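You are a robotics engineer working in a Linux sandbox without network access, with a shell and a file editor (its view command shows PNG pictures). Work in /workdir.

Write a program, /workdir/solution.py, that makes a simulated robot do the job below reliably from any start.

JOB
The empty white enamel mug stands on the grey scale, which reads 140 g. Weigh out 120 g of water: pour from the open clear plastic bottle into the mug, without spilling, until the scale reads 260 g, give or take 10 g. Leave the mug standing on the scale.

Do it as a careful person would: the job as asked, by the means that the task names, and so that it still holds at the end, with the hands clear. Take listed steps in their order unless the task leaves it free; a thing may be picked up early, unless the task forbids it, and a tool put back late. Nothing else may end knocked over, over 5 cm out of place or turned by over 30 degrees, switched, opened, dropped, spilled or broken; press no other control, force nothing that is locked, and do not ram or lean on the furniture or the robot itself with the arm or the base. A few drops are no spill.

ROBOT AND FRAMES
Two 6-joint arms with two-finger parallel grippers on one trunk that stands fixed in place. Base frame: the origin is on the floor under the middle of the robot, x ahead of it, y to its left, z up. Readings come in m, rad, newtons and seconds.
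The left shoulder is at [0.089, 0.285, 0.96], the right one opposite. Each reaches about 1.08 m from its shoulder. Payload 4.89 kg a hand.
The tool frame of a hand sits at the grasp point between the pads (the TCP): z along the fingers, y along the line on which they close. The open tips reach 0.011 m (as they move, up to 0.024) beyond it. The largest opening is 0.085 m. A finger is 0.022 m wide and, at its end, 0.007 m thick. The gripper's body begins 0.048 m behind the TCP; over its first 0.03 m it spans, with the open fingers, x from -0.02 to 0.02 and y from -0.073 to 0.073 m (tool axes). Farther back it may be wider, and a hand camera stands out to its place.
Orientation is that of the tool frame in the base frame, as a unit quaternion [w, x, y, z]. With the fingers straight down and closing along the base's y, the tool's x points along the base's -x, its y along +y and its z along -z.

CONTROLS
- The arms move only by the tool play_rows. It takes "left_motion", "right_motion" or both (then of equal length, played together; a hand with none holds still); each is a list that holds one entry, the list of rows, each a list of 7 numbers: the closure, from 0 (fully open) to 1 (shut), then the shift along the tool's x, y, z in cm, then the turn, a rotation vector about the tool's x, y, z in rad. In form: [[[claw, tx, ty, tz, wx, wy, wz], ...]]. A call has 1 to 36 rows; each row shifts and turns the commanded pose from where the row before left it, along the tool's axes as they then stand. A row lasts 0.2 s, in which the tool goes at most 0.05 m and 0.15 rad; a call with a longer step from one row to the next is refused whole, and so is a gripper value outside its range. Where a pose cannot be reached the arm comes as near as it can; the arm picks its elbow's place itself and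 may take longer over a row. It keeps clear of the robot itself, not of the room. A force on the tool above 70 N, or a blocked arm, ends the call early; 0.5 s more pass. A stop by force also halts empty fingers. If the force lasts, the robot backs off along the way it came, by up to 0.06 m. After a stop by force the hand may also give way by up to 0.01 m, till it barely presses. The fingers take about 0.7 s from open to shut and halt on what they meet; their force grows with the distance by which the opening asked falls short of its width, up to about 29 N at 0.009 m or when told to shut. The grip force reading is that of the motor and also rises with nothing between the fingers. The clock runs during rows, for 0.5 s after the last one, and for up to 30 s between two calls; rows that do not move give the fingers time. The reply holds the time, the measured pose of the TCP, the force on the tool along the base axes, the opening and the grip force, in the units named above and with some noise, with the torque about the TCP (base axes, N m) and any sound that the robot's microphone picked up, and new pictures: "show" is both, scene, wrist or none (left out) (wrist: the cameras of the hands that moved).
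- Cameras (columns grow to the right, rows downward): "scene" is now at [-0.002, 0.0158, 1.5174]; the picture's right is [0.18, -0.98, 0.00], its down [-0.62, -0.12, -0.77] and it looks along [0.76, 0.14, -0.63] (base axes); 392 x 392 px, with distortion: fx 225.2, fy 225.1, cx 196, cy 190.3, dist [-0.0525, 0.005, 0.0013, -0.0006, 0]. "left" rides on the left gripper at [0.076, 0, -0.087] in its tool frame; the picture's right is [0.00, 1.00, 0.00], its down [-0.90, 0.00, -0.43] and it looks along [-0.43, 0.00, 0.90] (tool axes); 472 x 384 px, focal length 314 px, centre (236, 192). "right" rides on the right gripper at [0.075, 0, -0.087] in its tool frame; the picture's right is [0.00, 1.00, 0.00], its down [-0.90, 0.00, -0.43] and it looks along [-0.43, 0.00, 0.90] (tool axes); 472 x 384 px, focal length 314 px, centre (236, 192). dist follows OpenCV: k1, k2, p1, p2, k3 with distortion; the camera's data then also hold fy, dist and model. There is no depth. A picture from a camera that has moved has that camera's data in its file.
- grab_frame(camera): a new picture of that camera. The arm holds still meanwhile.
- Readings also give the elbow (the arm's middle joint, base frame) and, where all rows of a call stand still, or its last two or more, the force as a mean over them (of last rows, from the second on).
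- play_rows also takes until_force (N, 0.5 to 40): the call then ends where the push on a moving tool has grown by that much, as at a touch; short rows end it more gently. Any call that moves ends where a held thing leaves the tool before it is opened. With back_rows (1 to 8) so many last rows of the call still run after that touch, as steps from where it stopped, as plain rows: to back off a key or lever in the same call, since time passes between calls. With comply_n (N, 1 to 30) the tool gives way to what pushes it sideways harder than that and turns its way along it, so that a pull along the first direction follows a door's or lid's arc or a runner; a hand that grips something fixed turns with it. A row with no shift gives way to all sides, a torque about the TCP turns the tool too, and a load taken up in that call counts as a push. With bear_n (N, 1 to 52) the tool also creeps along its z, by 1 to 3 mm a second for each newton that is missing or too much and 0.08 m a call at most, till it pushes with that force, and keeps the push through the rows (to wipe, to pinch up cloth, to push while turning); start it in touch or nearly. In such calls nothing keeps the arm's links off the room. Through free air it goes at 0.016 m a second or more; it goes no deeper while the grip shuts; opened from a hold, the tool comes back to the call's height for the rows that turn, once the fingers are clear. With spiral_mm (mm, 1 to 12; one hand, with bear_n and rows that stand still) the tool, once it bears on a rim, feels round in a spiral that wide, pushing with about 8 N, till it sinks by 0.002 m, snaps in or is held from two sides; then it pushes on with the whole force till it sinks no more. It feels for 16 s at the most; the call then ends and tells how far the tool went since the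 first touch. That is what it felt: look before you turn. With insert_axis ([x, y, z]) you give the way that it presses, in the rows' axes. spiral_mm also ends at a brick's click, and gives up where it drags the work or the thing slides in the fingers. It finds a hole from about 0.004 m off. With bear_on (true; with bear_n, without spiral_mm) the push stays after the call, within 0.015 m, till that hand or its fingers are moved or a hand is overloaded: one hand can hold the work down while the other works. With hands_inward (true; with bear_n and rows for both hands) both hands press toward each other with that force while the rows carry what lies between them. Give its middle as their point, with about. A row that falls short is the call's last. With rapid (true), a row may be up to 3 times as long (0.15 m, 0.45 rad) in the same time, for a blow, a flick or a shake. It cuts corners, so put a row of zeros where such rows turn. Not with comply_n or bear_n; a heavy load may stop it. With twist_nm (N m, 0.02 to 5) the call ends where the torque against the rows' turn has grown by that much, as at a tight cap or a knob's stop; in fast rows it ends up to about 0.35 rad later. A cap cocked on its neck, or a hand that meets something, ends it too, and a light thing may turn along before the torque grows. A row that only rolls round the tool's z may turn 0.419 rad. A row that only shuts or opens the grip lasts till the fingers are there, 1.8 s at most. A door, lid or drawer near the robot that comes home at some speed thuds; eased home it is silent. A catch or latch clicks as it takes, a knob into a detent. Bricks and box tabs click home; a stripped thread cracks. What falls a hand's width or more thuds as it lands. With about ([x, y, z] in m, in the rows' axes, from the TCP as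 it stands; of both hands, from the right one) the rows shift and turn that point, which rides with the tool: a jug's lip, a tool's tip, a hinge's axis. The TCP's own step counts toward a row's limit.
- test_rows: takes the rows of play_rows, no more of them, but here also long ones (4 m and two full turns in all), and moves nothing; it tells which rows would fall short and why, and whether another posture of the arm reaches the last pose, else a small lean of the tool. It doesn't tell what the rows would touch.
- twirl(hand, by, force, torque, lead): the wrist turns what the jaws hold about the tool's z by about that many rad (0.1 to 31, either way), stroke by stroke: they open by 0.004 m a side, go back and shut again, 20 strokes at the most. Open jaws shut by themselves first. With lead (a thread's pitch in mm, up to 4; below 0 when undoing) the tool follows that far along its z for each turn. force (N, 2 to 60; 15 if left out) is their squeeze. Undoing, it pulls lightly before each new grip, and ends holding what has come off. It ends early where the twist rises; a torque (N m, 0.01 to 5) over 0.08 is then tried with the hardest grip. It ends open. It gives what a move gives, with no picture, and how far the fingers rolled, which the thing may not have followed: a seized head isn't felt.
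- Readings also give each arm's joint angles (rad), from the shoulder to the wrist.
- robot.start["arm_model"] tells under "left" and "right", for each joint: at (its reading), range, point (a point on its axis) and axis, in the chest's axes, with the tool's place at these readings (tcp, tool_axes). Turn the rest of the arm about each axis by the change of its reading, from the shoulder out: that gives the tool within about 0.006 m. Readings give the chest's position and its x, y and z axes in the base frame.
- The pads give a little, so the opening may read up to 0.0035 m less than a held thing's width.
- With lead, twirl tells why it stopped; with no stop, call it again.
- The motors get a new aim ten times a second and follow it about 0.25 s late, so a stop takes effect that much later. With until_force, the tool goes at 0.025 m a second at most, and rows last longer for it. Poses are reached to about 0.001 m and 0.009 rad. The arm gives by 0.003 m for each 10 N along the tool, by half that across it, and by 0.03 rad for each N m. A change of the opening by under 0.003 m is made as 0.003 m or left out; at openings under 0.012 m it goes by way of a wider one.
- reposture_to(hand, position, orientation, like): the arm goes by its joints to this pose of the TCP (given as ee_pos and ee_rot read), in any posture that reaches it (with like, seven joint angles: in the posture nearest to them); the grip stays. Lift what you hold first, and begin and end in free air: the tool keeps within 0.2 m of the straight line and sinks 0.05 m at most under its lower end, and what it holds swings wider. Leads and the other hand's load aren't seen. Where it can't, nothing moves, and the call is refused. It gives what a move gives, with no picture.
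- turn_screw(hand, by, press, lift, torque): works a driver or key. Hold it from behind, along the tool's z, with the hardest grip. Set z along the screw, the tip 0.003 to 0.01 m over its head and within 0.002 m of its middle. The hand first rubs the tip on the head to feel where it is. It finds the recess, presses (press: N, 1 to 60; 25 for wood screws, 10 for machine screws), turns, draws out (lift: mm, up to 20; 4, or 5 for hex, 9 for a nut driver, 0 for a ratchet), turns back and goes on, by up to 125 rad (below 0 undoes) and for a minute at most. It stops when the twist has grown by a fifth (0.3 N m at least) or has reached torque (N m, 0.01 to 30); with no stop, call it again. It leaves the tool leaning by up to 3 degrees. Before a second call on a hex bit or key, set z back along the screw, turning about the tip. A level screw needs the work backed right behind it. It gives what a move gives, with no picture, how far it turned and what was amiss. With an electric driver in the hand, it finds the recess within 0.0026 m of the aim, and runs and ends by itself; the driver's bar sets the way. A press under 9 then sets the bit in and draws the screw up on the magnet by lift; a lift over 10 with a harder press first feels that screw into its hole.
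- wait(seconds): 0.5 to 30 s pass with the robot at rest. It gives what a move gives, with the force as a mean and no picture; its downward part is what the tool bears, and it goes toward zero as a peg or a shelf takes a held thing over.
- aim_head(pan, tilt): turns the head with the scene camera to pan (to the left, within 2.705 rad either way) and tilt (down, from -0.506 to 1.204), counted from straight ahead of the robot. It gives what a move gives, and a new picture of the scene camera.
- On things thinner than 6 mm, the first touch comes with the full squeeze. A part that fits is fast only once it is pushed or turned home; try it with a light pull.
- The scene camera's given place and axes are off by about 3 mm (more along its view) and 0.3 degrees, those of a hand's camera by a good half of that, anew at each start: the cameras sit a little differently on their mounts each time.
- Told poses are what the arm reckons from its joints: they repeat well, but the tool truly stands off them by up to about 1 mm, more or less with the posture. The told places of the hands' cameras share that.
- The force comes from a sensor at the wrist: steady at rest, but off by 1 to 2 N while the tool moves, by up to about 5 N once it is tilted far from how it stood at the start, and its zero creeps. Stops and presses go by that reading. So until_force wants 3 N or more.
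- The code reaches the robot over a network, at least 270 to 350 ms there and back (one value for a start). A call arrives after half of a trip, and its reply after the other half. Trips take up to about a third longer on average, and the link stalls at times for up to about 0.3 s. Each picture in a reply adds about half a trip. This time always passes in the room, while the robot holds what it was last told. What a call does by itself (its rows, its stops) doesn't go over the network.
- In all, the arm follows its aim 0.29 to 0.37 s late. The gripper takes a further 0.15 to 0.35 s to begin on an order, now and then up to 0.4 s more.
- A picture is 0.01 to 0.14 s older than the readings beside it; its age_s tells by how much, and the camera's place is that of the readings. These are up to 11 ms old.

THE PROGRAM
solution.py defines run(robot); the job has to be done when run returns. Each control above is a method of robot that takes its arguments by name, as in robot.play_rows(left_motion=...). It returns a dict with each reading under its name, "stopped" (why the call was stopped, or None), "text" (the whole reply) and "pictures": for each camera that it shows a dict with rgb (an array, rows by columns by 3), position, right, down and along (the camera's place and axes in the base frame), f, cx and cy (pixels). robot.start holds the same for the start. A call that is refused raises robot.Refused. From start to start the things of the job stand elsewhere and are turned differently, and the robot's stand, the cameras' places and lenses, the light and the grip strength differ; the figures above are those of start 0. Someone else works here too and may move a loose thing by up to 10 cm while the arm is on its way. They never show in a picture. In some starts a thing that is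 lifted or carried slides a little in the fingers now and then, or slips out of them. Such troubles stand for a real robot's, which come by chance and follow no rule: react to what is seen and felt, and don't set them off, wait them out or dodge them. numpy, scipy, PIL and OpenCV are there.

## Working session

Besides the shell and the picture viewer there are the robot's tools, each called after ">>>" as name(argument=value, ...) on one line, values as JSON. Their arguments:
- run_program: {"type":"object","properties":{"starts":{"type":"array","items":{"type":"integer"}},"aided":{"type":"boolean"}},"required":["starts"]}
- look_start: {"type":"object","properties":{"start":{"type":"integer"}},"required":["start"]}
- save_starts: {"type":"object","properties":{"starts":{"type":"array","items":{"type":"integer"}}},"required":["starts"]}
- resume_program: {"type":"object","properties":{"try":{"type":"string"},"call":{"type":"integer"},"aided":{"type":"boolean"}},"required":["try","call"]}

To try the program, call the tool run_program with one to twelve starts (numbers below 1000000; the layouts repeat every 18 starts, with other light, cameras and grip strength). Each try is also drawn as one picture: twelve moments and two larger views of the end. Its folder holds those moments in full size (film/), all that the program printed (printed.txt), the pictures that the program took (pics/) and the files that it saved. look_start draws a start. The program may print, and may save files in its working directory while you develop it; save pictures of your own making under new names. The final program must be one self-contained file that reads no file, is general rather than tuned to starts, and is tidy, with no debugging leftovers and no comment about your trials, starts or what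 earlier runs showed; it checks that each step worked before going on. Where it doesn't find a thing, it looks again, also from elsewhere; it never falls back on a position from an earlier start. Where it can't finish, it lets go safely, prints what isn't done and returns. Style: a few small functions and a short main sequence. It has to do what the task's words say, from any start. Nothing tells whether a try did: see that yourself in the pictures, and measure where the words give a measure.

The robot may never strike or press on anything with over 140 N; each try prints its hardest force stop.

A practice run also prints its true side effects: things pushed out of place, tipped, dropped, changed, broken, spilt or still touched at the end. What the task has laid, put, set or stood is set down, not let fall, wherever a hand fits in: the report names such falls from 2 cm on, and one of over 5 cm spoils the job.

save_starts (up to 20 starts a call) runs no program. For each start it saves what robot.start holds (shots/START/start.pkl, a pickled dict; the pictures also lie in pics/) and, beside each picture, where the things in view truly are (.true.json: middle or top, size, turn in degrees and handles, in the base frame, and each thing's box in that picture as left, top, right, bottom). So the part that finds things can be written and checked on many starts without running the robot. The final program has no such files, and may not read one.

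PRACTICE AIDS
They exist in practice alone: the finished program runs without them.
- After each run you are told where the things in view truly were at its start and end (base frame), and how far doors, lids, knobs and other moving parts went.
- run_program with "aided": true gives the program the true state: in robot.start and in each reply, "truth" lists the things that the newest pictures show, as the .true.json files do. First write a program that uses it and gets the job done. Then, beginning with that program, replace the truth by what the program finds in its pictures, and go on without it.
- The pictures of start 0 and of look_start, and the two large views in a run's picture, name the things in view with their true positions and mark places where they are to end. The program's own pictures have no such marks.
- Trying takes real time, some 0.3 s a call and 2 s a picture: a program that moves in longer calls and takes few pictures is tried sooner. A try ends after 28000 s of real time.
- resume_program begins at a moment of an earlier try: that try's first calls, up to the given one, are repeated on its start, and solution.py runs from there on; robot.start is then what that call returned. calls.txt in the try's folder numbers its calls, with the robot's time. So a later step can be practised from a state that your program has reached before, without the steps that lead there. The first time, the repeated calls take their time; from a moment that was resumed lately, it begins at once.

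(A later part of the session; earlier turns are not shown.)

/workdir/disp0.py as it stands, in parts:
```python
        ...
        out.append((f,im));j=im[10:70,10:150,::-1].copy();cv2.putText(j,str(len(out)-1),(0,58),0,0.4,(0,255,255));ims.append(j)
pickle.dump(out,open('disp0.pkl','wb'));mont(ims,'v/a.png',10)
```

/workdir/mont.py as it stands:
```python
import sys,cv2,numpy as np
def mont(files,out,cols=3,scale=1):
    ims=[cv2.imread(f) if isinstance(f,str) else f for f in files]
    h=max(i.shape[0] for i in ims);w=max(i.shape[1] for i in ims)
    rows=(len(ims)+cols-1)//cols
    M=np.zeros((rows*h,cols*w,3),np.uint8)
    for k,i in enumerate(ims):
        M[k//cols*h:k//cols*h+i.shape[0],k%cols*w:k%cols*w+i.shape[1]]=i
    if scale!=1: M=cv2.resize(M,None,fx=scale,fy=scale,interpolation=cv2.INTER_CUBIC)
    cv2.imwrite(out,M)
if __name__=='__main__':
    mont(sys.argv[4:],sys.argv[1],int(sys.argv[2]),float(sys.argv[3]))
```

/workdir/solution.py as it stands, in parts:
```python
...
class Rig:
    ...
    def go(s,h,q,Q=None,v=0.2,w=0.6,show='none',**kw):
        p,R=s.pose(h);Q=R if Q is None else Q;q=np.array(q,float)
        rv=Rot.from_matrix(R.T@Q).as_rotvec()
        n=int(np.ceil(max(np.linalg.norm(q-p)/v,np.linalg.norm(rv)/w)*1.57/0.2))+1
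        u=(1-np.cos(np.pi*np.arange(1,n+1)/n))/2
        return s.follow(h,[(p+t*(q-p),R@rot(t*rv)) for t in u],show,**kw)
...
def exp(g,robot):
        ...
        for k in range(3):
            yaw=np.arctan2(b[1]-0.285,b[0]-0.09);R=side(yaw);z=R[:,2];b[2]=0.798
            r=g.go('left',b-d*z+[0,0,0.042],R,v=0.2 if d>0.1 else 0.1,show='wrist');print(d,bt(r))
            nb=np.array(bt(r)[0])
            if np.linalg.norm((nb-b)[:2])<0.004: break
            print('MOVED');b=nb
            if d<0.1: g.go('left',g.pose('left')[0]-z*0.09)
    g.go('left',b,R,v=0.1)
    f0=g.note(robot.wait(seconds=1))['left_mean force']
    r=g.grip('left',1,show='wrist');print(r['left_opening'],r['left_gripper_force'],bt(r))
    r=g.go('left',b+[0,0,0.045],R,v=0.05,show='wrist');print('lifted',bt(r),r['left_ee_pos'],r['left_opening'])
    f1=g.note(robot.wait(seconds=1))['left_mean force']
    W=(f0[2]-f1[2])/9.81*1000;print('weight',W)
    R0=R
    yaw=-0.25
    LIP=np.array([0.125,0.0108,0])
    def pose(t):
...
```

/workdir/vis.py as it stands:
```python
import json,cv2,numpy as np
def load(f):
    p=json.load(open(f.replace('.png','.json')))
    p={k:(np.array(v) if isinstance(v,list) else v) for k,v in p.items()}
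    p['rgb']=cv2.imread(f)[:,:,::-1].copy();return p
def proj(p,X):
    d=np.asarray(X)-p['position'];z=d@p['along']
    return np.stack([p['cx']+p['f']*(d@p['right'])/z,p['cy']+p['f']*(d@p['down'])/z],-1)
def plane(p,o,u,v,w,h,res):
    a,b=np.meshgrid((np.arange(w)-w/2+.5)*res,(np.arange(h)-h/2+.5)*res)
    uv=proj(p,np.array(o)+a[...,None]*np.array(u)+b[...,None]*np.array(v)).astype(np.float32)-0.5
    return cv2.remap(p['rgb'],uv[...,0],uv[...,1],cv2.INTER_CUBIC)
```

View /workdir/v/a.png

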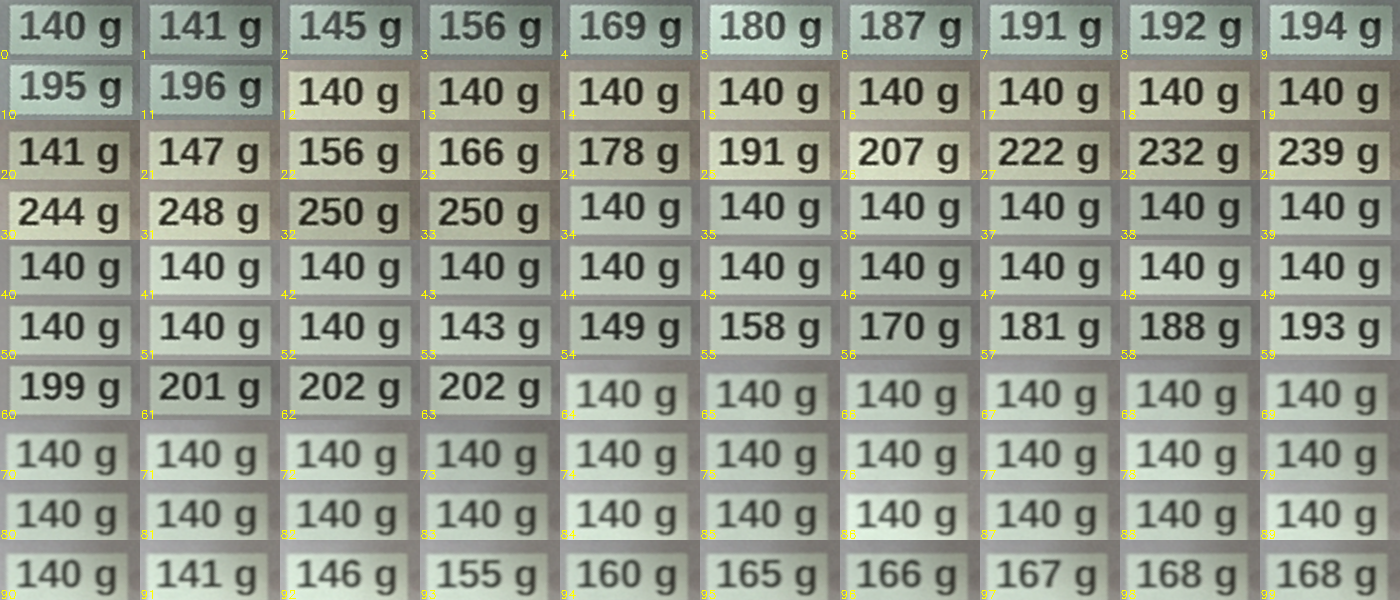

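```bash
cd /workdir; cat > mktpl.py <<'E'
import pickle,cv2,numpy as np
D=pickle.load(open('disp0.pkl','rb'))
lab=[140,141,145,156,169,180,187,191,192,194,195,196]+[140]*8+[141,147,156,166,178,191,207,222,232,239,244,248,250,250]+[140]*19+[143,149,158,170,181,188,193,199,201,202,202]+[140]*27+[141,146,155,160,165,166,167,168,168]
assert len(lab)==len(D)
pickle.dump({f:l for (f,_),l in zip(D,lab)},open('labels.pkl','wb'))
def ink(im):
    g=im.astype(np.float32).mean(2);bg=cv2.morphologyEx(cv2.GaussianBlur(g,(0,0),1),cv2.MORPH_CLOSE,np.ones((13,13)))
    return np.clip(1-g/bg,-.1,1)
ref=ink(D[12][1])
groups=[(0,12),(12,34),(34,64),(64,100)]
mask=np.zeros((80,160),np.uint8);mask[20:64,24:136]=1
A=[]
for a,b in groups:
    src=ink(D[a][1]);r=cv2.matchTemplate(src,ref[20:64,24:136],cv2.TM_CCOEFF_NORMED);y,x=np.unravel_index(r.argmax(),r.shape)
    W=np.float32([[1,0,x],[0,1,y]]);c,W=cv2.findTransformECC(ref[20:64,24:136].copy(),src,W,cv2.MOTION_AFFINE,(3,100,1e-6),None,1);print(c,W.round(3).tolist())
    W=W.copy();W[:,2]-=W[:,:2]@[24,20]
    for i in range(a,b):
        k=cv2.warpAffine(ink(D[i][1]),W,(160,80),flags=cv2.INTER_CUBIC|cv2.WARP_INVERSE_MAP)
        A.append(k/np.percentile(k[20:64,24:136],97))
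# pitch from '222'
k=A[27][20:56]
for x0 in (30,):
    t=k[:,x0:x0+22];r=cv2.matchTemplate(k,t,cv2.TM_CCOEFF_NORMED)[0];print([(i,round(float(r[i]),2)) for i in range(len(r)) if r[i]>0.8])
pickle.dump((A,lab),open('al.pkl','wb'))
m=np.mean([A[i] for i in range(12,64)],0)
im=cv2.resize(np.clip(255-m*220,0,255).astype(np.uint8),None,fx=8,fy=8,interpolation=cv2.INTER_NEAREST)
for x in range(0,160,10): cv2.putText(im,str(x),(x*8,10),0,0.4,0);cv2.line(im,(x*8,0),(x*8,640),180)
for y in range(0,80,10): cv2.putText(im,str(y),(0,y*8),0,0.4,0);cv2.line(im,(0,y*8),(1280,y*8),180)
cv2.imwrite('v/a.png',cv2.resize(im,None,fx=.7,fy=.7,interpolation=cv2.INTER_AREA))
E
python3 mktpl.py
```

```text
0.9856545665545589 [[1.0169999599456787, -0.008999999612569809, 25.106000900268555], [0.004000000189989805, 1.0210000276565552, 13.46399974822998]]
1.0000001183758285 [[1.0, -0.0, 24.0], [-0.0, 1.0, 20.0]]
0.9922685454892365 [[1.003000020980835, -0.004000000189989805, 25.524999618530273], [0.004000000189989805, 1.0, 14.682999610900879]]
0.9792002917776101 [[1.0019999742507935, 0.004000000189989805, 21.656999588012695], [-0.004000000189989805, 1.0, 22.594999313354492]]
[(29, 0.94), (30, 1.0), (31, 0.94), (51, 0.87), (52, 0.98), (53, 0.97), (54, 0.85), (73, 0.84), (74, 0.96), (75, 0.98), (76, 0.9)]
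```

View /workdir/v/a.png

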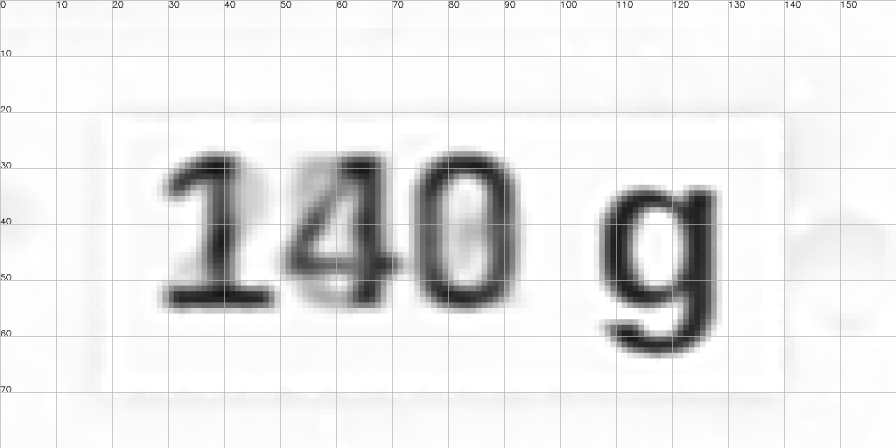

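```bash
cd /workdir; cat > mksheet.py <<'E'
import pickle,cv2,numpy as np
A,lab=pickle.load(open('al.pkl','rb'))
s=22.35/11
def cell(k,x0):
    M=np.float32([[s,0,x0+s/2-0.5],[0,s,25.3+s/2-0.5]])
    return cv2.warpAffine(k,M,(11,20),flags=cv2.INTER_CUBIC|cv2.WARP_INVERSE_MAP)
S={c:[] for c in '0123456789g'}
seen=set()
for i,(k,l) in enumerate(zip(A,lab)):
    grp=(i>=12)+(i>=34)+(i>=64)
    if grp==3 or (grp,l) in seen: continue
    seen.add((grp,l))
    for j,c in enumerate(str(l)): S[c].append(cell(k,27.3+22.35*j))
    S['g'].append(cell(k,27.3+39*s))
print({c:len(v) for c,v in S.items()})
G=[np.mean(v,0) for v in S.values()]
G=[g/np.percentile(g,96) for g in G]
sheet=np.clip(np.round(np.hstack(G)*9-0.25),0,9).astype(int)
sheet[16:,:110]=0
txt='\n'.join(''.join('.123456789'[v] for v in r) for r in sheet)
open('sheet.txt','w').write(txt);print(txt)
E
python3 mksheet.py
python3 - <<'E'
import glob,cv2,numpy as np
from mont import mont
ims=[]
for s in (3,16,8):
    F=sorted(glob.glob(f'/workdir/runs/004_start{s}/pics/*right.png'))
    for f in (F[1],F[-4]):
        rgb=cv2.GaussianBlur(cv2.imread(f)[:,:,::-1].astype(np.float32),(0,0),0.7)
        blue=(rgb[...,2]-rgb[...,:2].mean(2))/(rgb.mean(2)+30)
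        k=np.ones((9,9));t=cv2.morphologyEx(blue,cv2.MORPH_TOPHAT,k);g=rgb.mean(2);d=1-g/cv2.morphologyEx(g,cv2.MORPH_CLOSE,k)
        ims.append(np.dstack([np.clip(t*800,0,255),((t>0.08)&(d>0.15))*255,np.clip(d*100,0,255)]).astype(np.uint8))
mont(ims,'/workdir/v/a.png',3,0.8)
E
```

```text
{'0': 9, '1': 34, '2': 14, '3': 4, '4': 13, '5': 6, '6': 6, '7': 5, '8': 8, '9': 12, 'g': 37}
.........................................................................................................................
..1467741.....15672.....1357642....1566642.......16762..376677676....257753..15766676662..2567753....1467741.............
.169889961...379983....168889983..379889973......59992..4998878861..48999993.17999999982.379767984..279889971............
.3883.2794..4876883....598312696.16973.3796.....389982..4972..1....189523797..122111597115972..697115972.3895............
.5961..596..4523883...15751..49711563...596....1787882..4971.......4971...21........683.17951..49711795...597...256521662
1795...4971.1..2883..........4971.......596....5933882..5961121....695.............5961.16961..596.1884...4882.4998787993
1794...4882....3883.........2795.....124773...386.2882..588889861.178536764.......3882...278523773.1785...488327971.28983
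1794...3882....3883........27972....268862...1782.3982..698767996..788788995.....1695.....3898984..16973.268833994...5983
1794...3882....3893.......37973.....1578852..494..3982.14541..598317873115981....3982....278524784..38998788834982...3883
1794...4872....3883......37862.........159612872.13883........2894.796...3883...16961...1795...4872..2566447824982...2883
1695...4971....3893.....48851.....11....387359988889987.......2785.695...2884...2893....2893...3884.......38714982...3883
15861..596.....3883....2785......2774...4873467767899752564...3883.5971..3882...4982....2894...3883.353...596.3884...5883
.288513883..12148951211688411222117973126961......3882.17984237971.2885116971...6971....17962..5972.598435884.16972138883
..5899985...599999999517999999984.379988874.......3992..279999973...48988983...17961.....389877984..279999851..3799875882
...35653....365555555415555555642..1356642........2562...1366641.....256652....14641......1457642....146752.....1353.2882
...............................................................................................................1.....3872
..............................................................................................................17871..696.
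...............................................................................................................389878872.
................................................................................................................136653...
.........................................................................................................................
```

View /workdir/v/a.png

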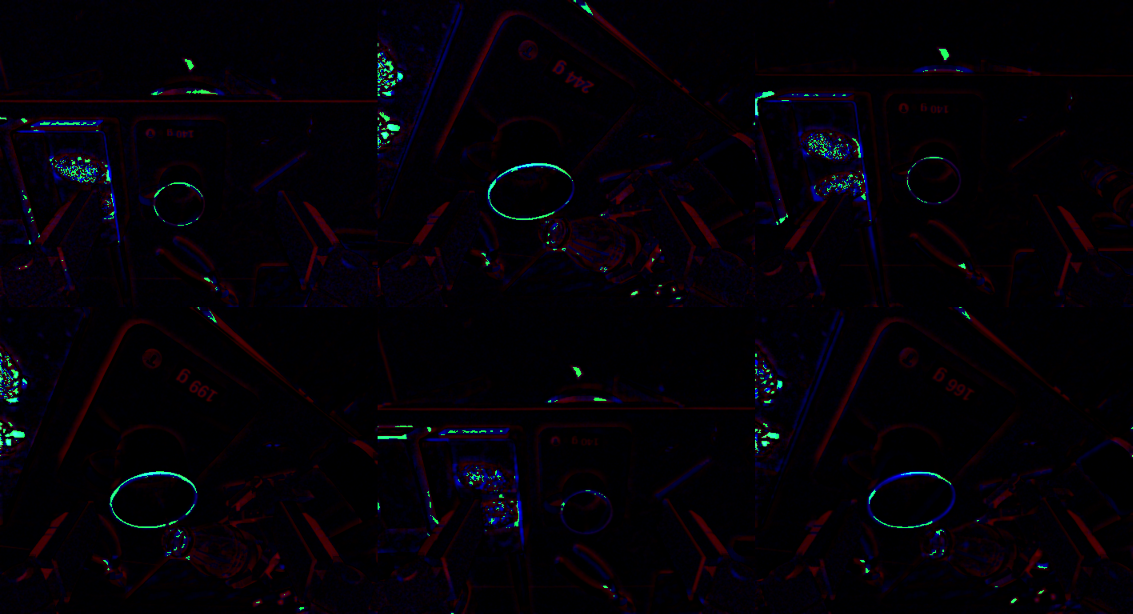

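```bash
cd /workdir; cat > main.tpl <<'E'
"""Weigh out water: pour from the bottle into the mug until the scale reads the target.

The left hand takes the bottle from the side and rolls it about its lip. The right
hand's camera watches the scale's display, the mug's blue rim and the bottle's yellow
neck ring. Lengths are in metres, tilts in degrees, weights in grams.
"""
import cv2
import numpy as np
from scipy.ndimage import map_coordinates
from scipy.optimize import minimize
from scipy.spatial.transform import Rotation

EMPTY, TARGET, TOLERANCE = 140, 260, 10

# Sizes of the things.
RIM_RADIUS, RIM_OVER_SCALE, RIM_OVER_BENCH = 0.0418, 0.079, 0.097
RING_RADIUS, RING_OVER_BENCH = 0.0158, 0.2015
MOUTH_RADIUS, MOUTH_OVER_RING = 0.011, 0.0115

# The grasp: its heading, and heights of the hand relative to the neck ring and to the grasp.
HEADING = -0.25
RING_OVER_GRASP, HOVER, LIFT = 0.114, 0.042, 0.045
SIDE_POSTURE = [0.0, 0.1, 0.0, 2.4, 1.0, -1.57, 0.0]

# The lip's way as the bottle tilts: tilt, distance short of the mug's middle, height over its rim.
LIP_PATH = np.array([(0, 0.120, 0.160), (15, 0.090, 0.158), (30, 0.060, 0.142), (45, 0.030, 0.112),
                     (55, 0.012, 0.085), (67, 0.010, 0.050), (76, 0.010, 0.031), (85, 0.010, 0.023)])
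DRY_TILT, MAX_TILT = 55.0, 98.0

# Places for the right camera while pouring, and what it aims at, both from the middle of the rim.
WATCH_VIEWS = [((-0.17, -0.12, 0.16), (-0.035, 0.015, 0.008)),
               ((-0.22, -0.05, 0.15), (-0.035, 0.015, 0.008)),
               ((-0.15, -0.09, 0.20), (-0.035, 0.015, 0.015))]

# The display's type, 0 to 9 and g: ink from . (none) to 9 (full), GLYPH_STEP a character.
GLYPH_SHEET = """
@SHEET@
"""
GLYPH_STEP, GLYPH_WIDTH, MARGIN = 0.001016, 11, 2
GLYPHS = np.hsplit(np.float32([list(row) for row in GLYPH_SHEET.replace(".", "0").split()]) / 9, 11)

UP = np.array([0.0, 0.0, 1.0])
CAMERA_PLACE = np.array([0.075, 0.0, -0.087])
CAMERA_AXES = Rotation.from_matrix([[0, -0.902, -0.432], [1, 0, 0], [0, -0.432, 0.902]])


class Unfinished(Exception):
    """A step of the job could not be done."""


class Dropped(Unfinished):
    """The bottle is no longer between the fingers."""


# ---------------------------------------------------------------- geometry

def unit(vector):
    return np.asarray(vector, float) / np.linalg.norm(vector)


def level(heading):
    return np.array([np.cos(heading), np.sin(heading), 0.0])


def side_grip(tilt=0.0, heading=HEADING):
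    """Tool turn with level fingers and the camera on top, rolled to the right by tilt."""
    ahead = level(heading)
    upright = Rotation.from_matrix(np.c_[UP, np.cross(ahead, UP), ahead])
    return upright * Rotation.from_rotvec([0, 0, np.radians(tilt)])


def camera_pose(eye, target):
    """Tool pose that has the hand's camera at eye, looking down and ahead at target."""
    along = unit(np.subtract(target, eye))
    right = unit(np.cross(UP, along))
    turn = Rotation.from_matrix(np.c_[right, np.cross(along, right), along]) * CAMERA_AXES.inv()
    return eye - turn.apply(CAMERA_PLACE), turn


def circle(centre, axis, radius, count=72):
    first = unit(np.cross(axis, [1.0, 0.0, 0.0]))
    angles = np.linspace(0, 2 * np.pi, count, endpoint=False)[:, None]
    return centre + radius * (np.cos(angles) * first + np.sin(angles) * np.cross(axis, first))


def ray(picture, column, row):
    return (picture["along"] + (column + 0.5 - picture["cx"]) / picture["f"] * picture["right"]
            + (row + 0.5 - picture["cy"]) / picture["f"] * picture["down"])


def sample(image, picture, points, outside=0.0):
    """Values that an image made from the picture has at points of the base frame."""
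    offsets = points - picture["position"]
    zoom = picture["f"] / np.maximum(offsets @ picture["along"], 1e-3)
    rows = picture["cy"] - 0.5 + zoom * (offsets @ picture["down"])
    columns = picture["cx"] - 0.5 + zoom * (offsets @ picture["right"])
    return map_coordinates(image, [rows, columns], order=1, cval=outside)


def level_grid(centre, heading, step, rows, columns):
    """Points of a level plane, laid out like a picture from above whose top lies toward heading."""
    down, right = np.meshgrid(np.arange(rows) - (rows - 1) / 2, np.arange(columns) - (columns - 1) / 2, indexing="ij")
    return centre - step * (down[..., None] * level(heading) + right[..., None] * level(heading + np.pi / 2))


def climb(score, guess, step):
    """The nearest maximum of score."""
    simplex = np.vstack([guess, guess + step * np.eye(len(guess))])
    return minimize(lambda x: -score(x), guess, method="Nelder-Mead",
                    options={"initial_simplex": simplex, "xatol": 1e-4, "fatol": 1.0}).x


# ---------------------------------------------------------------- seeing the mug and the bottle

def colours(picture):
    return cv2.split(cv2.GaussianBlur(picture["rgb"].astype(np.float32), (0, 0), 0.7))


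def blue_lines(picture):
    """From 0 to 1: how much each pixel looks like a thin blue line on grey or white."""
    red, green, blue = colours(picture)
    blueness = (blue - (red + green) / 2) / ((red + green + blue) / 3 + 30)
    lines = cv2.morphologyEx(blueness, cv2.MORPH_TOPHAT, np.ones((9, 9)))
    return np.tanh(lines / 0.1) * (blueness - lines > -0.3)


def yellowness(picture):
    """How strong a yellow each pixel is; wood, copper and the like give 0."""
    red, green, blue = colours(picture)
    excess = np.minimum(red, green) - blue
    return excess * (excess > 0.42 * np.maximum(red, green) + 8)


def rim_seen(lines, picture, rim):
    """The share of a circle of the rim's size that shows blue, less the like share just inside it."""
    on, inside = (np.mean(sample(lines, picture, circle(rim, UP, radius)) > 0.25)
                  for radius in (RIM_RADIUS, 0.8 * RIM_RADIUS))
    return on - inside


def find_rim(picture, height, spread):
    """Middle of the mug's rim, which lies within spread of that height, or None."""
    lines, eye = blue_lines(picture), picture["position"]
    depth = eye[2] - height
    grid = level_grid(eye - picture["along"] * depth / picture["along"][2], 0.0, 0.001, 560, 560)
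    view = sample(lines, picture, grid)
    best, guess = -np.inf, None
    for radius in np.arange(*(1000 * RIM_RADIUS * depth / (depth + np.array([spread, -spread])))):
        reach = np.arange(-int(radius) - 8, int(radius) + 9)
        off = np.hypot(*np.meshgrid(reach, reach)) - radius
        kernel = (np.exp(-(off / 1.5) ** 2) - np.exp(-((np.abs(off) - 5) / 1.5) ** 2) / 2) / radius
        _, peak, _, (column, row) = cv2.minMaxLoc(cv2.filter2D(view, -1, kernel))
        if peak > best:
            best, guess = peak, eye + (grid[row, column] - eye) * 1000 * RIM_RADIUS / radius
    rim = climb(lambda centre: sample(lines, picture, circle(centre, UP, RIM_RADIUS)).mean(), guess, 0.001)
    return rim if rim_seen(lines, picture, rim) > 0.5 else None


def find_standing_ring(picture, height):
    """Middle of the neck ring of the upright bottle, seen from about its own height, or None."""
    yellow = yellowness(picture)
    count, labels, boxes, _ = cv2.connectedComponentsWithStats(cv2.dilate(np.uint8(yellow > 0), np.ones((3, 7))))
    found = []
    for label in range(1, count):
        blob = yellow * (labels == label)
        peaks = blob.max(axis=0)
        columns = np.flatnonzero(peaks > 0.4 * np.median(peaks[peaks > 0]))
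        if len(columns) < 9 or columns[0] == 0 or columns[-1] == blob.shape[1] - 1:
            continue
        row = np.average(np.arange(len(blob)), weights=blob.sum(axis=1))
        left, right = ray(picture, columns[0] - 0.5, row), ray(picture, columns[-1] + 0.5, row)
        left, right = left / np.linalg.norm(left[:2]), right / np.linalg.norm(right[:2])
        middle = (left + right) / np.linalg.norm((left + right)[:2])
        ring = picture["position"] + middle * 2 * RING_RADIUS / np.linalg.norm((left - right)[:2])
        if abs(ring[2] - height) < 0.025 and boxes[label, cv2.CC_STAT_HEIGHT] < 0.6 * len(columns) + 2:
            found.append((blob.sum(), ring))
    return max(found, key=lambda entry: entry[0])[1] if found else None


def find_held_ring(picture, pose, guess):
    """The neck ring's middle in the frame of the tool that holds the bottle, or None."""
    position, turn = pose
    yellow = cv2.GaussianBlur(np.minimum(yellowness(picture), 60), (0, 0), 1.2)
    shape = turn.apply(circle(np.zeros(3), unit(guess), 0.95 * RING_RADIUS, 36))
    steps = np.arange(-0.035, 0.0351, 0.001)
    places = np.array([guess + (along, 0, ahead) for along in steps for ahead in steps])
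    values = sample(yellow, picture, position + turn.apply(places)[:, None] + shape)
    best = values.mean(axis=1).argmax()
    return places[best] if np.mean(values[best] > 12) > 0.45 else None


# ---------------------------------------------------------------- reading the scale

def lettering(grams, blur=0.6):
    """The ink that the display shows for a weight of three digits."""
    gap = np.zeros((len(GLYPHS[0]), 6), np.float32)
    text = np.hstack([GLYPHS[int(digit)] for digit in f"{grams:03d}"] + [gap, GLYPHS[10]])
    return cv2.GaussianBlur(np.pad(text, MARGIN), (0, 0), blur)


def ink(picture, grid):
    """How much darker than its surroundings each point of the grid is, from 0 to 1."""
    grey = sample(picture["rgb"].mean(axis=2, dtype=np.float32), picture, grid, outside=128.0)
    paper = cv2.morphologyEx(cv2.GaussianBlur(grey, (0, 0), 0.6), cv2.MORPH_CLOSE, np.ones((7, 7)))
    return 1 - grey / (paper + 1)


def match(image, template):
    _, score, _, corner = cv2.minMaxLoc(cv2.matchTemplate(image, template, cv2.TM_CCOEFF_NORMED))
    return score, corner


def find_display(picture, rim):
    """Middle and heading of the lettering on the scale under the mug, or None."""
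    text, found = lettering(EMPTY), []
    for heading in np.radians(np.arange(0, 360, 6)):
        grid = level_grid(rim - UP * RIM_OVER_SCALE - 0.1 * level(heading), heading, GLYPH_STEP, 170, 220)
        score, (column, row) = match(ink(picture, grid), text)
        found.append((score, grid[row + text.shape[0] // 2, column + text.shape[1] // 2], heading))
    score, centre, heading = max(found, key=lambda entry: entry[0])
    return (centre, heading) if score > 0.6 else None


def straighten(patch, text):
    """The part of the patch that shows the text, warped to lie on it."""
    _, (column, row) = match(patch, text)
    _, warp = cv2.findTransformECC(text, patch, np.float32([[1, 0, column], [0, 1, row]]), cv2.MOTION_AFFINE,
                                   (cv2.TERM_CRITERIA_COUNT | cv2.TERM_CRITERIA_EPS, 40, 1e-4), None, 3)
    return cv2.warpAffine(patch, warp, text.shape[::-1], flags=cv2.INTER_CUBIC | cv2.WARP_INVERSE_MAP)


def read_digit(text, place):
    """The digit at that place of a straightened text, and whether it is beyond doubt."""
    left = MARGIN + GLYPH_WIDTH * place
    cell = text[MARGIN:-MARGIN, left:left + GLYPH_WIDTH]
    misfits = [1 - max(match(cv2.GaussianBlur(np.pad(glyph, 1), (0, 0), blur), cell)[0] for blur in (0.3, 0.7, 1.1))
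               for glyph in GLYPHS[:10]]
    best, second = np.sort(misfits)[:2]
    return int(np.argmin(misfits)), best < 0.15 and second > 1.3 * best and cell.max() > 0.25


def read_display(picture, display, expected):
    """The weight on the display, or None where it is not clearly legible."""
    patch = ink(picture, level_grid(*display, GLYPH_STEP, 50, 80))
    for _ in range(3):
        try:
            text = straighten(patch, lettering(expected))
        except cv2.error:
            return None
        digits, sure = zip(*(read_digit(text, place) for place in range(3)))
        grams = 100 * digits[0] + 10 * digits[1] + digits[2]
        if grams == expected:
            return grams if all(sure) else None
        expected = grams
    return None


# ---------------------------------------------------------------- moving

class Arm:
    def __init__(self, robot, side):
        self.robot, self.side, self.state, self.closure = robot, side, robot.start, 0.0

    def reading(self, name):
        return self.state[f"{self.side}_{name}"]

    def pose(self):
        return np.array(self.reading("ee_pos")), Rotation.from_quat(np.roll(self.reading("ee_rot"), -1))

    def look(self):
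        return self.robot.grab_frame(camera=self.side)["pictures"][self.side]

    def lift_force(self):
        self.state = self.robot.wait(seconds=0.6)
        return self.reading("mean force")[2]

    def play(self, rows, **options):
        """Plays rows of any number, and tells whether they ran without a stop."""
        for first in range(0, len(rows), 36):
            motion = {f"{self.side}_motion": [np.array(rows[first:first + 36], float).tolist()]}
            self.state = self.robot.play_rows(**motion, show="none", **options)
            if self.state["stopped"]:
                return False
        return True

    def grip(self, closure):
        self.closure = closure
        self.play([[closure, 0, 0, 0, 0, 0, 0]])

    def follow(self, poses, origin=None, **options):
        """Goes through the poses, one a row, and tells whether it arrived."""
        position, turn = origin or self.pose()
        rows = []
        for next_position, next_turn in poses:
            shift = 100 * turn.inv().apply(next_position - position)
            rows.append([self.closure, *shift, *(turn.inv() * next_turn).as_rotvec()])
            position, turn = next_position, next_turn
        return self.play(rows, **options) and np.linalg.norm(self.pose()[0] - position) < 0.008

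    def move(self, goal, goal_turn=None, speed=0.15, **options):
        position, turn = self.pose()
        spin = np.zeros(3) if goal_turn is None else (turn.inv() * goal_turn).as_rotvec()
        seconds = max(np.linalg.norm(goal - position) / speed, np.linalg.norm(spin) / 0.45)
        return self.follow([(position + share * (goal - position), turn * Rotation.from_rotvec(share * spin))
                            for share in eased(seconds)], **options)


def eased(seconds):
    """Shares of a way, one a row, that start and end gently."""
    count = int(seconds / 0.2) + 2
    return (1 - np.cos(np.pi * np.arange(1, count + 1) / count)) / 2


# ---------------------------------------------------------------- the scale, watched by the right hand

class Scale:
    def __init__(self, arm):
        self.arm, self.grams = arm, EMPTY
        self.rim = self.display = self.picture = None

    def find(self):
        """Looks over the bench for the mug, then from close by for its rim and the display."""
        for x, y in ((0.70, -0.20), (0.70, -0.40), (0.80, -0.10), (0.55, -0.20)):
            self.arm.move(*camera_pose(np.array([x, y, 1.17]), [x + 0.16, y, 0.75]), speed=0.2)
            rough = find_rim(self.arm.look(), 0.80, 0.10)
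            for eye in ((-0.10, 0.0, 0.27), (-0.13, -0.07, 0.26)) if rough is not None else ():
                self.arm.move(*camera_pose(rough + eye, rough + (-0.04, 0.0, -0.04)))
                picture = self.arm.look()
                self.rim = find_rim(picture, rough[2], 0.04)
                self.display = None if self.rim is None else find_display(picture, self.rim)
                if self.display is not None:
                    return
        raise Unfinished("the mug on the scale was not found")

    def read(self):
        """Takes a new picture and returns the weight in it, or None."""
        for _ in range(2):
            self.picture = self.arm.look()
            grams = read_display(self.picture, self.display, self.grams)
            if grams is not None:
                self.grams = grams
                return grams
        return None

    def mug_in_place(self):
        return rim_seen(blue_lines(self.picture), self.picture, self.rim) > 0.35

    def watch(self, first=0):
        """Puts the camera where it can both read the display and measure the rim."""
        for view in range(first, first + len(WATCH_VIEWS)):
            eye, target = WATCH_VIEWS[view % len(WATCH_VIEWS)]
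            self.arm.move(*camera_pose(self.rim + eye, self.rim + target))
            if self.read() is not None:
                rim = find_rim(self.picture, self.rim[2], 0.015)
                if rim is not None:
                    self.rim = rim
                    return
        raise Unfinished("the display and the mug could not be seen together")


# ---------------------------------------------------------------- the bottle, handled by the left hand

class Bottle:
    def __init__(self, arm, bench):
        self.arm, self.ring_height = arm, bench + RING_OVER_BENCH
        self.home = None    # where its neck ring stood
        self.held = None    # the neck ring in the tool's frame, while it is held
        self.tilt = None    # its tilt, while it is at the mug

    def hover(self, ring, gap):
        """Hand position from which the camera sees the ring, with the bottle gap ahead of the grasp point."""
        return np.r_[ring[:2], self.ring_height - RING_OVER_GRASP + HOVER] - gap * level(HEADING)

    def turn_hand_level(self):
        for place in ([0.52, 0.25, 1.00], [0.50, 0.35, 1.08], [0.58, 0.30, 1.15]):
            try:
                self.arm.state = self.arm.robot.reposture_to(
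                    hand="left", position=place, orientation=np.roll(side_grip().as_quat(), 1).tolist(), like=SIDE_POSTURE)
            except self.arm.robot.Refused:
                continue
            if not self.arm.state["stopped"]:
                return
        raise Unfinished("the left hand could not be turned for a grasp from the side")

    def search(self):
        """Scans the bench from its front, with the camera level with the neck ring."""
        for y, heading in ((0.25, -0.1), (0.25, -0.55), (0.30, 0.35), (0.12, -0.2), (0.42, -0.2)):
            self.arm.move(self.hover([0.52, y], 0.0), side_grip(heading=heading), speed=0.2)
            ring = find_standing_ring(self.arm.look(), self.ring_height)
            if ring is not None:
                return ring
        raise Unfinished("no upright bottle was found")

    def back_off(self, distance):
        position, turn = self.arm.pose()
        self.arm.move(position - turn.apply([0, 0, distance]), speed=0.1)

    def approach(self, ring):
        """Brings the open fingers round the bottle in stages, with a new look after each."""
        gaps, stage = (0.20, 0.12, 0.06, 0.0), 0
        for _ in range(20):
            arrived = self.arm.move(self.hover(ring, gaps[stage]), side_grip(), speed=0.1 if stage else 0.18)
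            seen = find_standing_ring(self.arm.look(), self.ring_height)
            if seen is not None and arrived and np.linalg.norm((seen - ring)[:2]) < 0.006 + gaps[stage] ** 2:
                if stage == len(gaps) - 1:
                    return seen
                stage += 1
            else:
                self.back_off(max(0.0, 0.15 - gaps[stage]))
                stage = 0
            ring = self.search() if seen is None else seen
        raise Unfinished("the bottle could not be reached")

    def in_hand(self):
        return self.arm.closure > 0 and 0.048 < self.arm.reading("opening") < 0.072

    def check(self, arrived):
        if not self.in_hand():
            raise Dropped("the bottle slipped out of the fingers")
        if not arrived:
            raise Unfinished("the hand with the bottle was stopped on its way")

    def pick_up(self):
        ring = self.approach(self.search())
        grasp = ring - UP * RING_OVER_GRASP
        self.arm.move(grasp, side_grip(), speed=0.08)
        self.arm.grip(1.0)
        self.check(True)
        self.home = ring if self.home is None else self.home
        self.held = np.array([RING_OVER_GRASP, 0.0, 0.0])
        self.check(self.arm.move(grasp + UP * LIFT, speed=0.05))

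    def pour_pose(self, rim, tilt):
        short, height = (np.interp(tilt, LIP_PATH[:, 0], LIP_PATH[:, column]) for column in (1, 2))
        lip = self.held + MOUTH_OVER_RING * unit(self.held) + (0, MOUTH_RADIUS, 0)
        turn = side_grip(tilt)
        return rim + short * level(HEADING + np.pi / 2) + height * UP - turn.apply(lip), turn

    def bring_to(self, rim):
        self.check(self.arm.move(*self.pour_pose(rim, 0.0), speed=0.1))
        self.tilt = 0.0

    def tip(self, rim, tilt, rate=20.0):
        """Rolls the bottle along the lip's path; a slight change goes in a single row."""
        start, self.tilt = self.tilt, tilt
        if abs(tilt - start) <= 3:
            self.check(self.arm.follow([self.pour_pose(rim, tilt)], origin=self.pour_pose(rim, start)))
        else:
            self.check(self.arm.follow([self.pour_pose(rim, start + share * (tilt - start))
                                        for share in eased(abs(tilt - start) / rate)]))

    def track(self, picture, rim):
        """Measures how the bottle sits in the fingers, and moves the lip back if it has shifted."""
        held = find_held_ring(picture, self.arm.pose(), self.held)
        if held is not None and np.linalg.norm(held - self.held) > 0.004:
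            self.held = held
            self.check(self.arm.move(*self.pour_pose(rim, self.tilt), speed=0.02))
        return held is not None

    def put_back(self, rim):
        """Rights the bottle, carries it home, lowers it till the bench bears it and lets go."""
        if self.tilt:
            self.tip(rim, 0.0)
        self.tilt = None
        standing = self.home - side_grip().apply(self.held)
        self.check(self.arm.move(standing + UP * LIFT, side_grip(), speed=0.1))
        hanging = self.arm.lift_force()
        for _ in range(4):
            self.arm.move(standing - UP * 0.02, speed=0.05, until_force=5)
            self.check(True)
            if self.arm.lift_force() > hanging + 2:
                break
        else:
            raise Unfinished("the bench was not felt under the bottle")
        self.let_go()
        ring = find_standing_ring(self.arm.look(), self.ring_height)
        if ring is None or np.linalg.norm(ring - self.home) > 0.04:
            raise Unfinished("the bottle is not seen standing in its place")

    def let_go(self):
        self.arm.grip(0.0)
        self.held = self.tilt = None
        self.back_off(0.08)
        self.arm.move(self.hover(self.arm.pose()[0], 0.08), side_grip())


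# ---------------------------------------------------------------- the job

def tilt_step(tilt, missing, gained):
    """Degrees to tilt further, given the grams still missing and those gained in the last step."""
    grams_per_degree = np.interp(tilt, (55, 64, 70, 76, 82), (1, 3, 6, 14, 22))
    still_to_run = 7.5 * max(gained, 0) ** (2 / 3) - gained
    wanted = min(missing + 10, 42)
    return float(np.clip(0.5 * (wanted - still_to_run) / grams_per_degree, 0.0, 3.0))


def pour(bottle, scale):
    """Tilts step by step until the weight is there, or until the camera no longer vouches for the pour."""
    bottle.tip(scale.rim, DRY_TILT)
    before = scale.grams
    for _ in range(120):
        if scale.read() is None or not scale.mug_in_place():
            break
        gained, before = scale.grams - before, scale.grams
        if scale.grams + 0.7 * gained >= TARGET - 1 or bottle.tilt > MAX_TILT:
            break
        if not bottle.track(scale.picture, scale.rim):
            break
        bottle.tip(scale.rim, bottle.tilt + tilt_step(bottle.tilt, TARGET - scale.grams, gained))
    bottle.tip(scale.rim, DRY_TILT)
    bottle.tip(scale.rim, 0.0)


def weigh_out(bottle, scale):
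    """Pours, from another view each time, until the settled reading is near the target."""
    for attempt in range(5):
        scale.watch(attempt)
        if scale.grams >= TARGET - TOLERANCE / 2:
            return
        bottle.bring_to(scale.rim)
        pour(bottle, scale)
        if scale.read() is not None and scale.grams >= TARGET - TOLERANCE / 2:
            return


def run(robot):
    scale, bottle = Scale(Arm(robot, "right")), None
    try:
        scale.find()
        scale.watch()
        bottle = Bottle(Arm(robot, "left"), scale.rim[2] - RIM_OVER_BENCH)
        bottle.turn_hand_level()
        bottle.pick_up()
        weigh_out(bottle, scale)
        bottle.put_back(scale.rim)
        print("reads", scale.read())
    except Unfinished as problem:
        print("Not done:", problem)
E
cat > build.py <<'E'
import sys
s=open('main.tpl').read().replace('@SHEET@',open('sheet.txt').read())
open('final.py','w').write(s)
if len(sys.argv)>1: s+=open(sys.argv[1]).read()
open('solution.py','w').write(s)
E
python3 build.py
cat > t1.py <<'E'
import glob,pickle,time,numpy as np
from vis import load
import final as S
np.set_printoptions(precision=1,suppress=True,linewidth=200)
runs={'002_start0':([0.833,-0.115],[0.886,0.397]),'004_start3':([0.933,-0.215],[0.994,0.225]),'004_start16':([0.883,-0.215],[0.912,0.113]),'004_start8':([0.933,-0.165],[0.857,0.182])}
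lab=pickle.load(open('labels.pkl','rb'))
for r,(m,b) in runs.items():
    m=np.r_[m,0.807];F=sorted(glob.glob(f'runs/{r}/pics/*right.png'));print(r)
    if r[2]=='2': F=F[:1]+F[:]
    t=time.time()
    out=[S.find_rim(load(f),0.8,0.1 if i<2 else 0.02) for i,f in enumerate(F[:8])];print(' rim',[None if o is None else ((o-m)*1000).round(1).tolist() for o in out],round(time.time()-t,1))
    t=time.time();d=S.find_display(load(F[2]),out[2]);print(' disp',(d[0]-m)*1000,d[1],round(time.time()-t,1))
    print(' read',[S.read_display(load(f),d,140) for f in F[2:8]])
    last=140;bad=[];t=time.time();n=0
    for f,l in lab.items():
        if f.split('_')[1].split('/')[0]==r.split('_')[1]:
            g=S.read_display(load(f),d,last);last=l;n+=1
            if g!=l: bad.append((l,g))
    print(' bad',bad,n,round(time.time()-t,1))
    F=sorted(glob.glob(f'runs/{r}/pics/*left.png'))
    out=[S.find_standing_ring(load(f),0.9115) for f in F[1:]]
    print(' ring',[None if o is None else ((o-np.r_[b,0.9115])*1000).round(1).tolist() for o in out])
E
python3 t1.py
```

```text
002_start0
 rim [[-9.8, -1.4, 16.1], [-9.8, -1.4, 16.1], [-0.5, -1.7, 10.4], [-6.3, -4.2, 7.8], [-6.2, -4.2, 7.6]] 1.3
 disp [-102.1   -1.2  -68.6] 0.0 0.4
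 read [140, 140, 140]
 bad [] 12 0.4
 ring [None, [16.6, 3.2, 0.3], [5.0, 0.8, 0.4], None, None, None, None, None]
004_start3
 rim [[-17.4, -0.1, 11.8], [-8.5, -1.0, 8.0], [-5.6, -1.1, 6.8], [-6.8, -2.2, 3.1], [-8.3, -4.8, 3.7], [-3.1, -5.2, 4.2], [-5.0, -3.6, 3.9], [-5.2, -3.8, 4.0]] 1.8
 disp [-107.1   -0.6  -72.2] 0.0 0.3
 read [140, 140, None, 140, 140, 140]
 bad [] 22 0.6
 ring [None, [12.1, -3.8, -3.5], [4.5, -3.3, -3.9], [1.2, -2.7, -3.7], None, None, None, None, [2.9, -2.8, -3.1]]
004_start16
 rim [[-11.8, -4.0, 12.3], [-3.8, -1.1, 11.2], [-0.4, -1.9, 7.4], [-4.7, -2.8, 4.8], [-7.0, -5.6, 4.2], [-1.4, -6.1, 4.7], [-2.9, -4.8, 4.8], [-3.4, -5.0, 5.3]] 1.9
 disp [-102.    -1.4  -71.6] 0.0 0.3
 read [140, 140, None, 140, 140, 140]
 bad [] 30 0.7
 ring [None, [18.1, -1.8, -2.6], [5.2, 0.5, -2.6], [2.2, 1.6, -3.2], None, None, None, None, [12.3, -0.3, -2.5]]
004_start8
 rim [[-13.6, 1.2, 12.6], [-7.5, -0.6, 11.3], [-5.1, 1.0, 10.2], [-8.0, 0.1, 5.9], [-10.0, -2.6, 4.6], [-6.1, -5.5, 5.8], [-6.6, -2.3, 5.6], [-7.1, -2.6, 5.9]] 1.9
 disp [-105.6    0.5  -68.8] 0.0 0.4
 read [140, 140, None, 140, 140, 140]
 bad [] 36 0.8
 ring [None, [16.5, -1.5, -4.5], [-2.5, 0.2, -4.3], [-2.9, 0.3, -4.5], None, None, None, None, [2.9, -0.2, -3.6]]
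```

```bash
cd /workdir; python3 - <<'E'
import glob,cv2,numpy as np
from vis import *
from mont import mont
import final as S
np.set_printoptions(linewidth=220)
ims=[]
for s,b in ((3,[0.994,0.225]),(16,[0.912,0.113]),(8,[0.857,0.182])):
    f=sorted(glob.glob(f'runs/004_start{s}/pics/*left.png'))[1];p=load(f);ims.append(f)
    u,v=proj(p,b+[0.9085]).astype(int)
    print(p['rgb'][v-3:v+4,u].tolist())
    print(S.yellowness(p)[v-3:v+4,u-14:u+15].astype(int))
mont(ims,'v/a.png',3)
E
```

```text
[[150, 141, 120], [184, 167, 137], [194, 170, 126], [176, 149, 87], [157, 128, 63], [140, 114, 59], [135, 109, 69]]
[[0 0 0 0 0 0 0 0 0 0 0 0 0 0 0 0 0 0 0 0 0 0 0 0 0 0 0 0 0]
 [0 0 0 0 0 0 0 0 0 0 0 0 0 0 0 0 0 0 0 0 0 0 0 0 0 0 0 0 0]
 [0 0 0 0 0 0 0 0 0 0 0 0 0 0 0 0 0 0 0 0 0 0 0 0 0 0 0 0 0]
 [0 0 0 0 0 0 0 0 0 0 0 0 0 0 0 0 0 0 0 0 0 0 0 0 0 0 0 0 0]
 [0 0 0 0 0 0 0 0 0 0 0 0 0 0 0 0 0 0 0 0 0 0 0 0 0 0 0 0 0]
 [0 0 0 0 0 0 0 0 0 0 0 0 0 0 0 0 0 0 0 0 0 0 0 0 0 0 0 0 0]
 [0 0 0 0 0 0 0 0 0 0 0 0 0 0 0 0 0 0 0 0 0 0 0 0 0 0 0 0 0]]
[[176, 160, 141], [184, 161, 120], [209, 176, 110], [179, 142, 65], [166, 130, 69], [176, 148, 109], [150, 128, 101]]
[[0 0 0 0 0 0 0 0 0 0 0 0 0 0 0 0 0 0 0 0 0 0 0 0 0 0 0 0 0]
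 [0 0 0 0 0 0 0 0 0 0 0 0 0 0 0 0 0 0 0 0 0 0 0 0 0 0 0 0 0]
 [0 0 0 0 0 0 0 0 0 0 0 0 0 0 0 0 0 0 0 0 0 0 0 0 0 0 0 0 0]
 [0 0 0 0 0 0 0 0 0 0 0 0 0 0 0 0 0 0 0 0 0 0 0 0 0 0 0 0 0]
 [0 0 0 0 0 0 0 0 0 0 0 0 0 0 0 0 0 0 0 0 0 0 0 0 0 0 0 0 0]
 [0 0 0 0 0 0 0 0 0 0 0 0 0 0 0 0 0 0 0 0 0 0 0 0 0 0 0 0 0]
 [0 0 0 0 0 0 0 0 0 0 0 0 0 0 0 0 0 0 0 0 0 0 0 0 0 0 0 0 0]]
[[214, 190, 153], [221, 190, 139], [217, 178, 106], [200, 154, 70], [180, 136, 56], [173, 138, 77], [175, 148, 107]]
[[ 0  0  0  0  0  0  0  0  0  0  0  0  0  0  0  0  0  0  0  0  0  0  0  0  0  0  0  0  0]
 [ 0  0  0  0  0  0  0  0  0  0  0  0  0  0  0  0  0  0  0  0  0  0  0  0  0  0  0  0  0]
 [ 0  0  0  0  0  0  0  0  0  0  0  0  0  0  0  0  0  0  0  0  0  0  0  0  0  0  0  0  0]
 [ 0  0  0  0 87 89  0  0  0  0  0  0  0  0  0  0  0  0  0 93 95  0  0  0  0  0  0  0  0]
 [ 0  0  0  0  0 81  0  0  0  0  0  0  0  0  0  0  0  0 84 88 90  0  0  0  0  0  0  0  0]
 [ 0  0  0  0  0  0  0  0  0  0  0  0  0  0  0  0  0  0  0  0  0  0  0  0  0  0  0  0  0]
 [ 0  0  0  0  0  0  0  0  0  0  0  0  0  0  0  0  0  0  0  0  0  0  0  0  0  0  0  0  0]]
```

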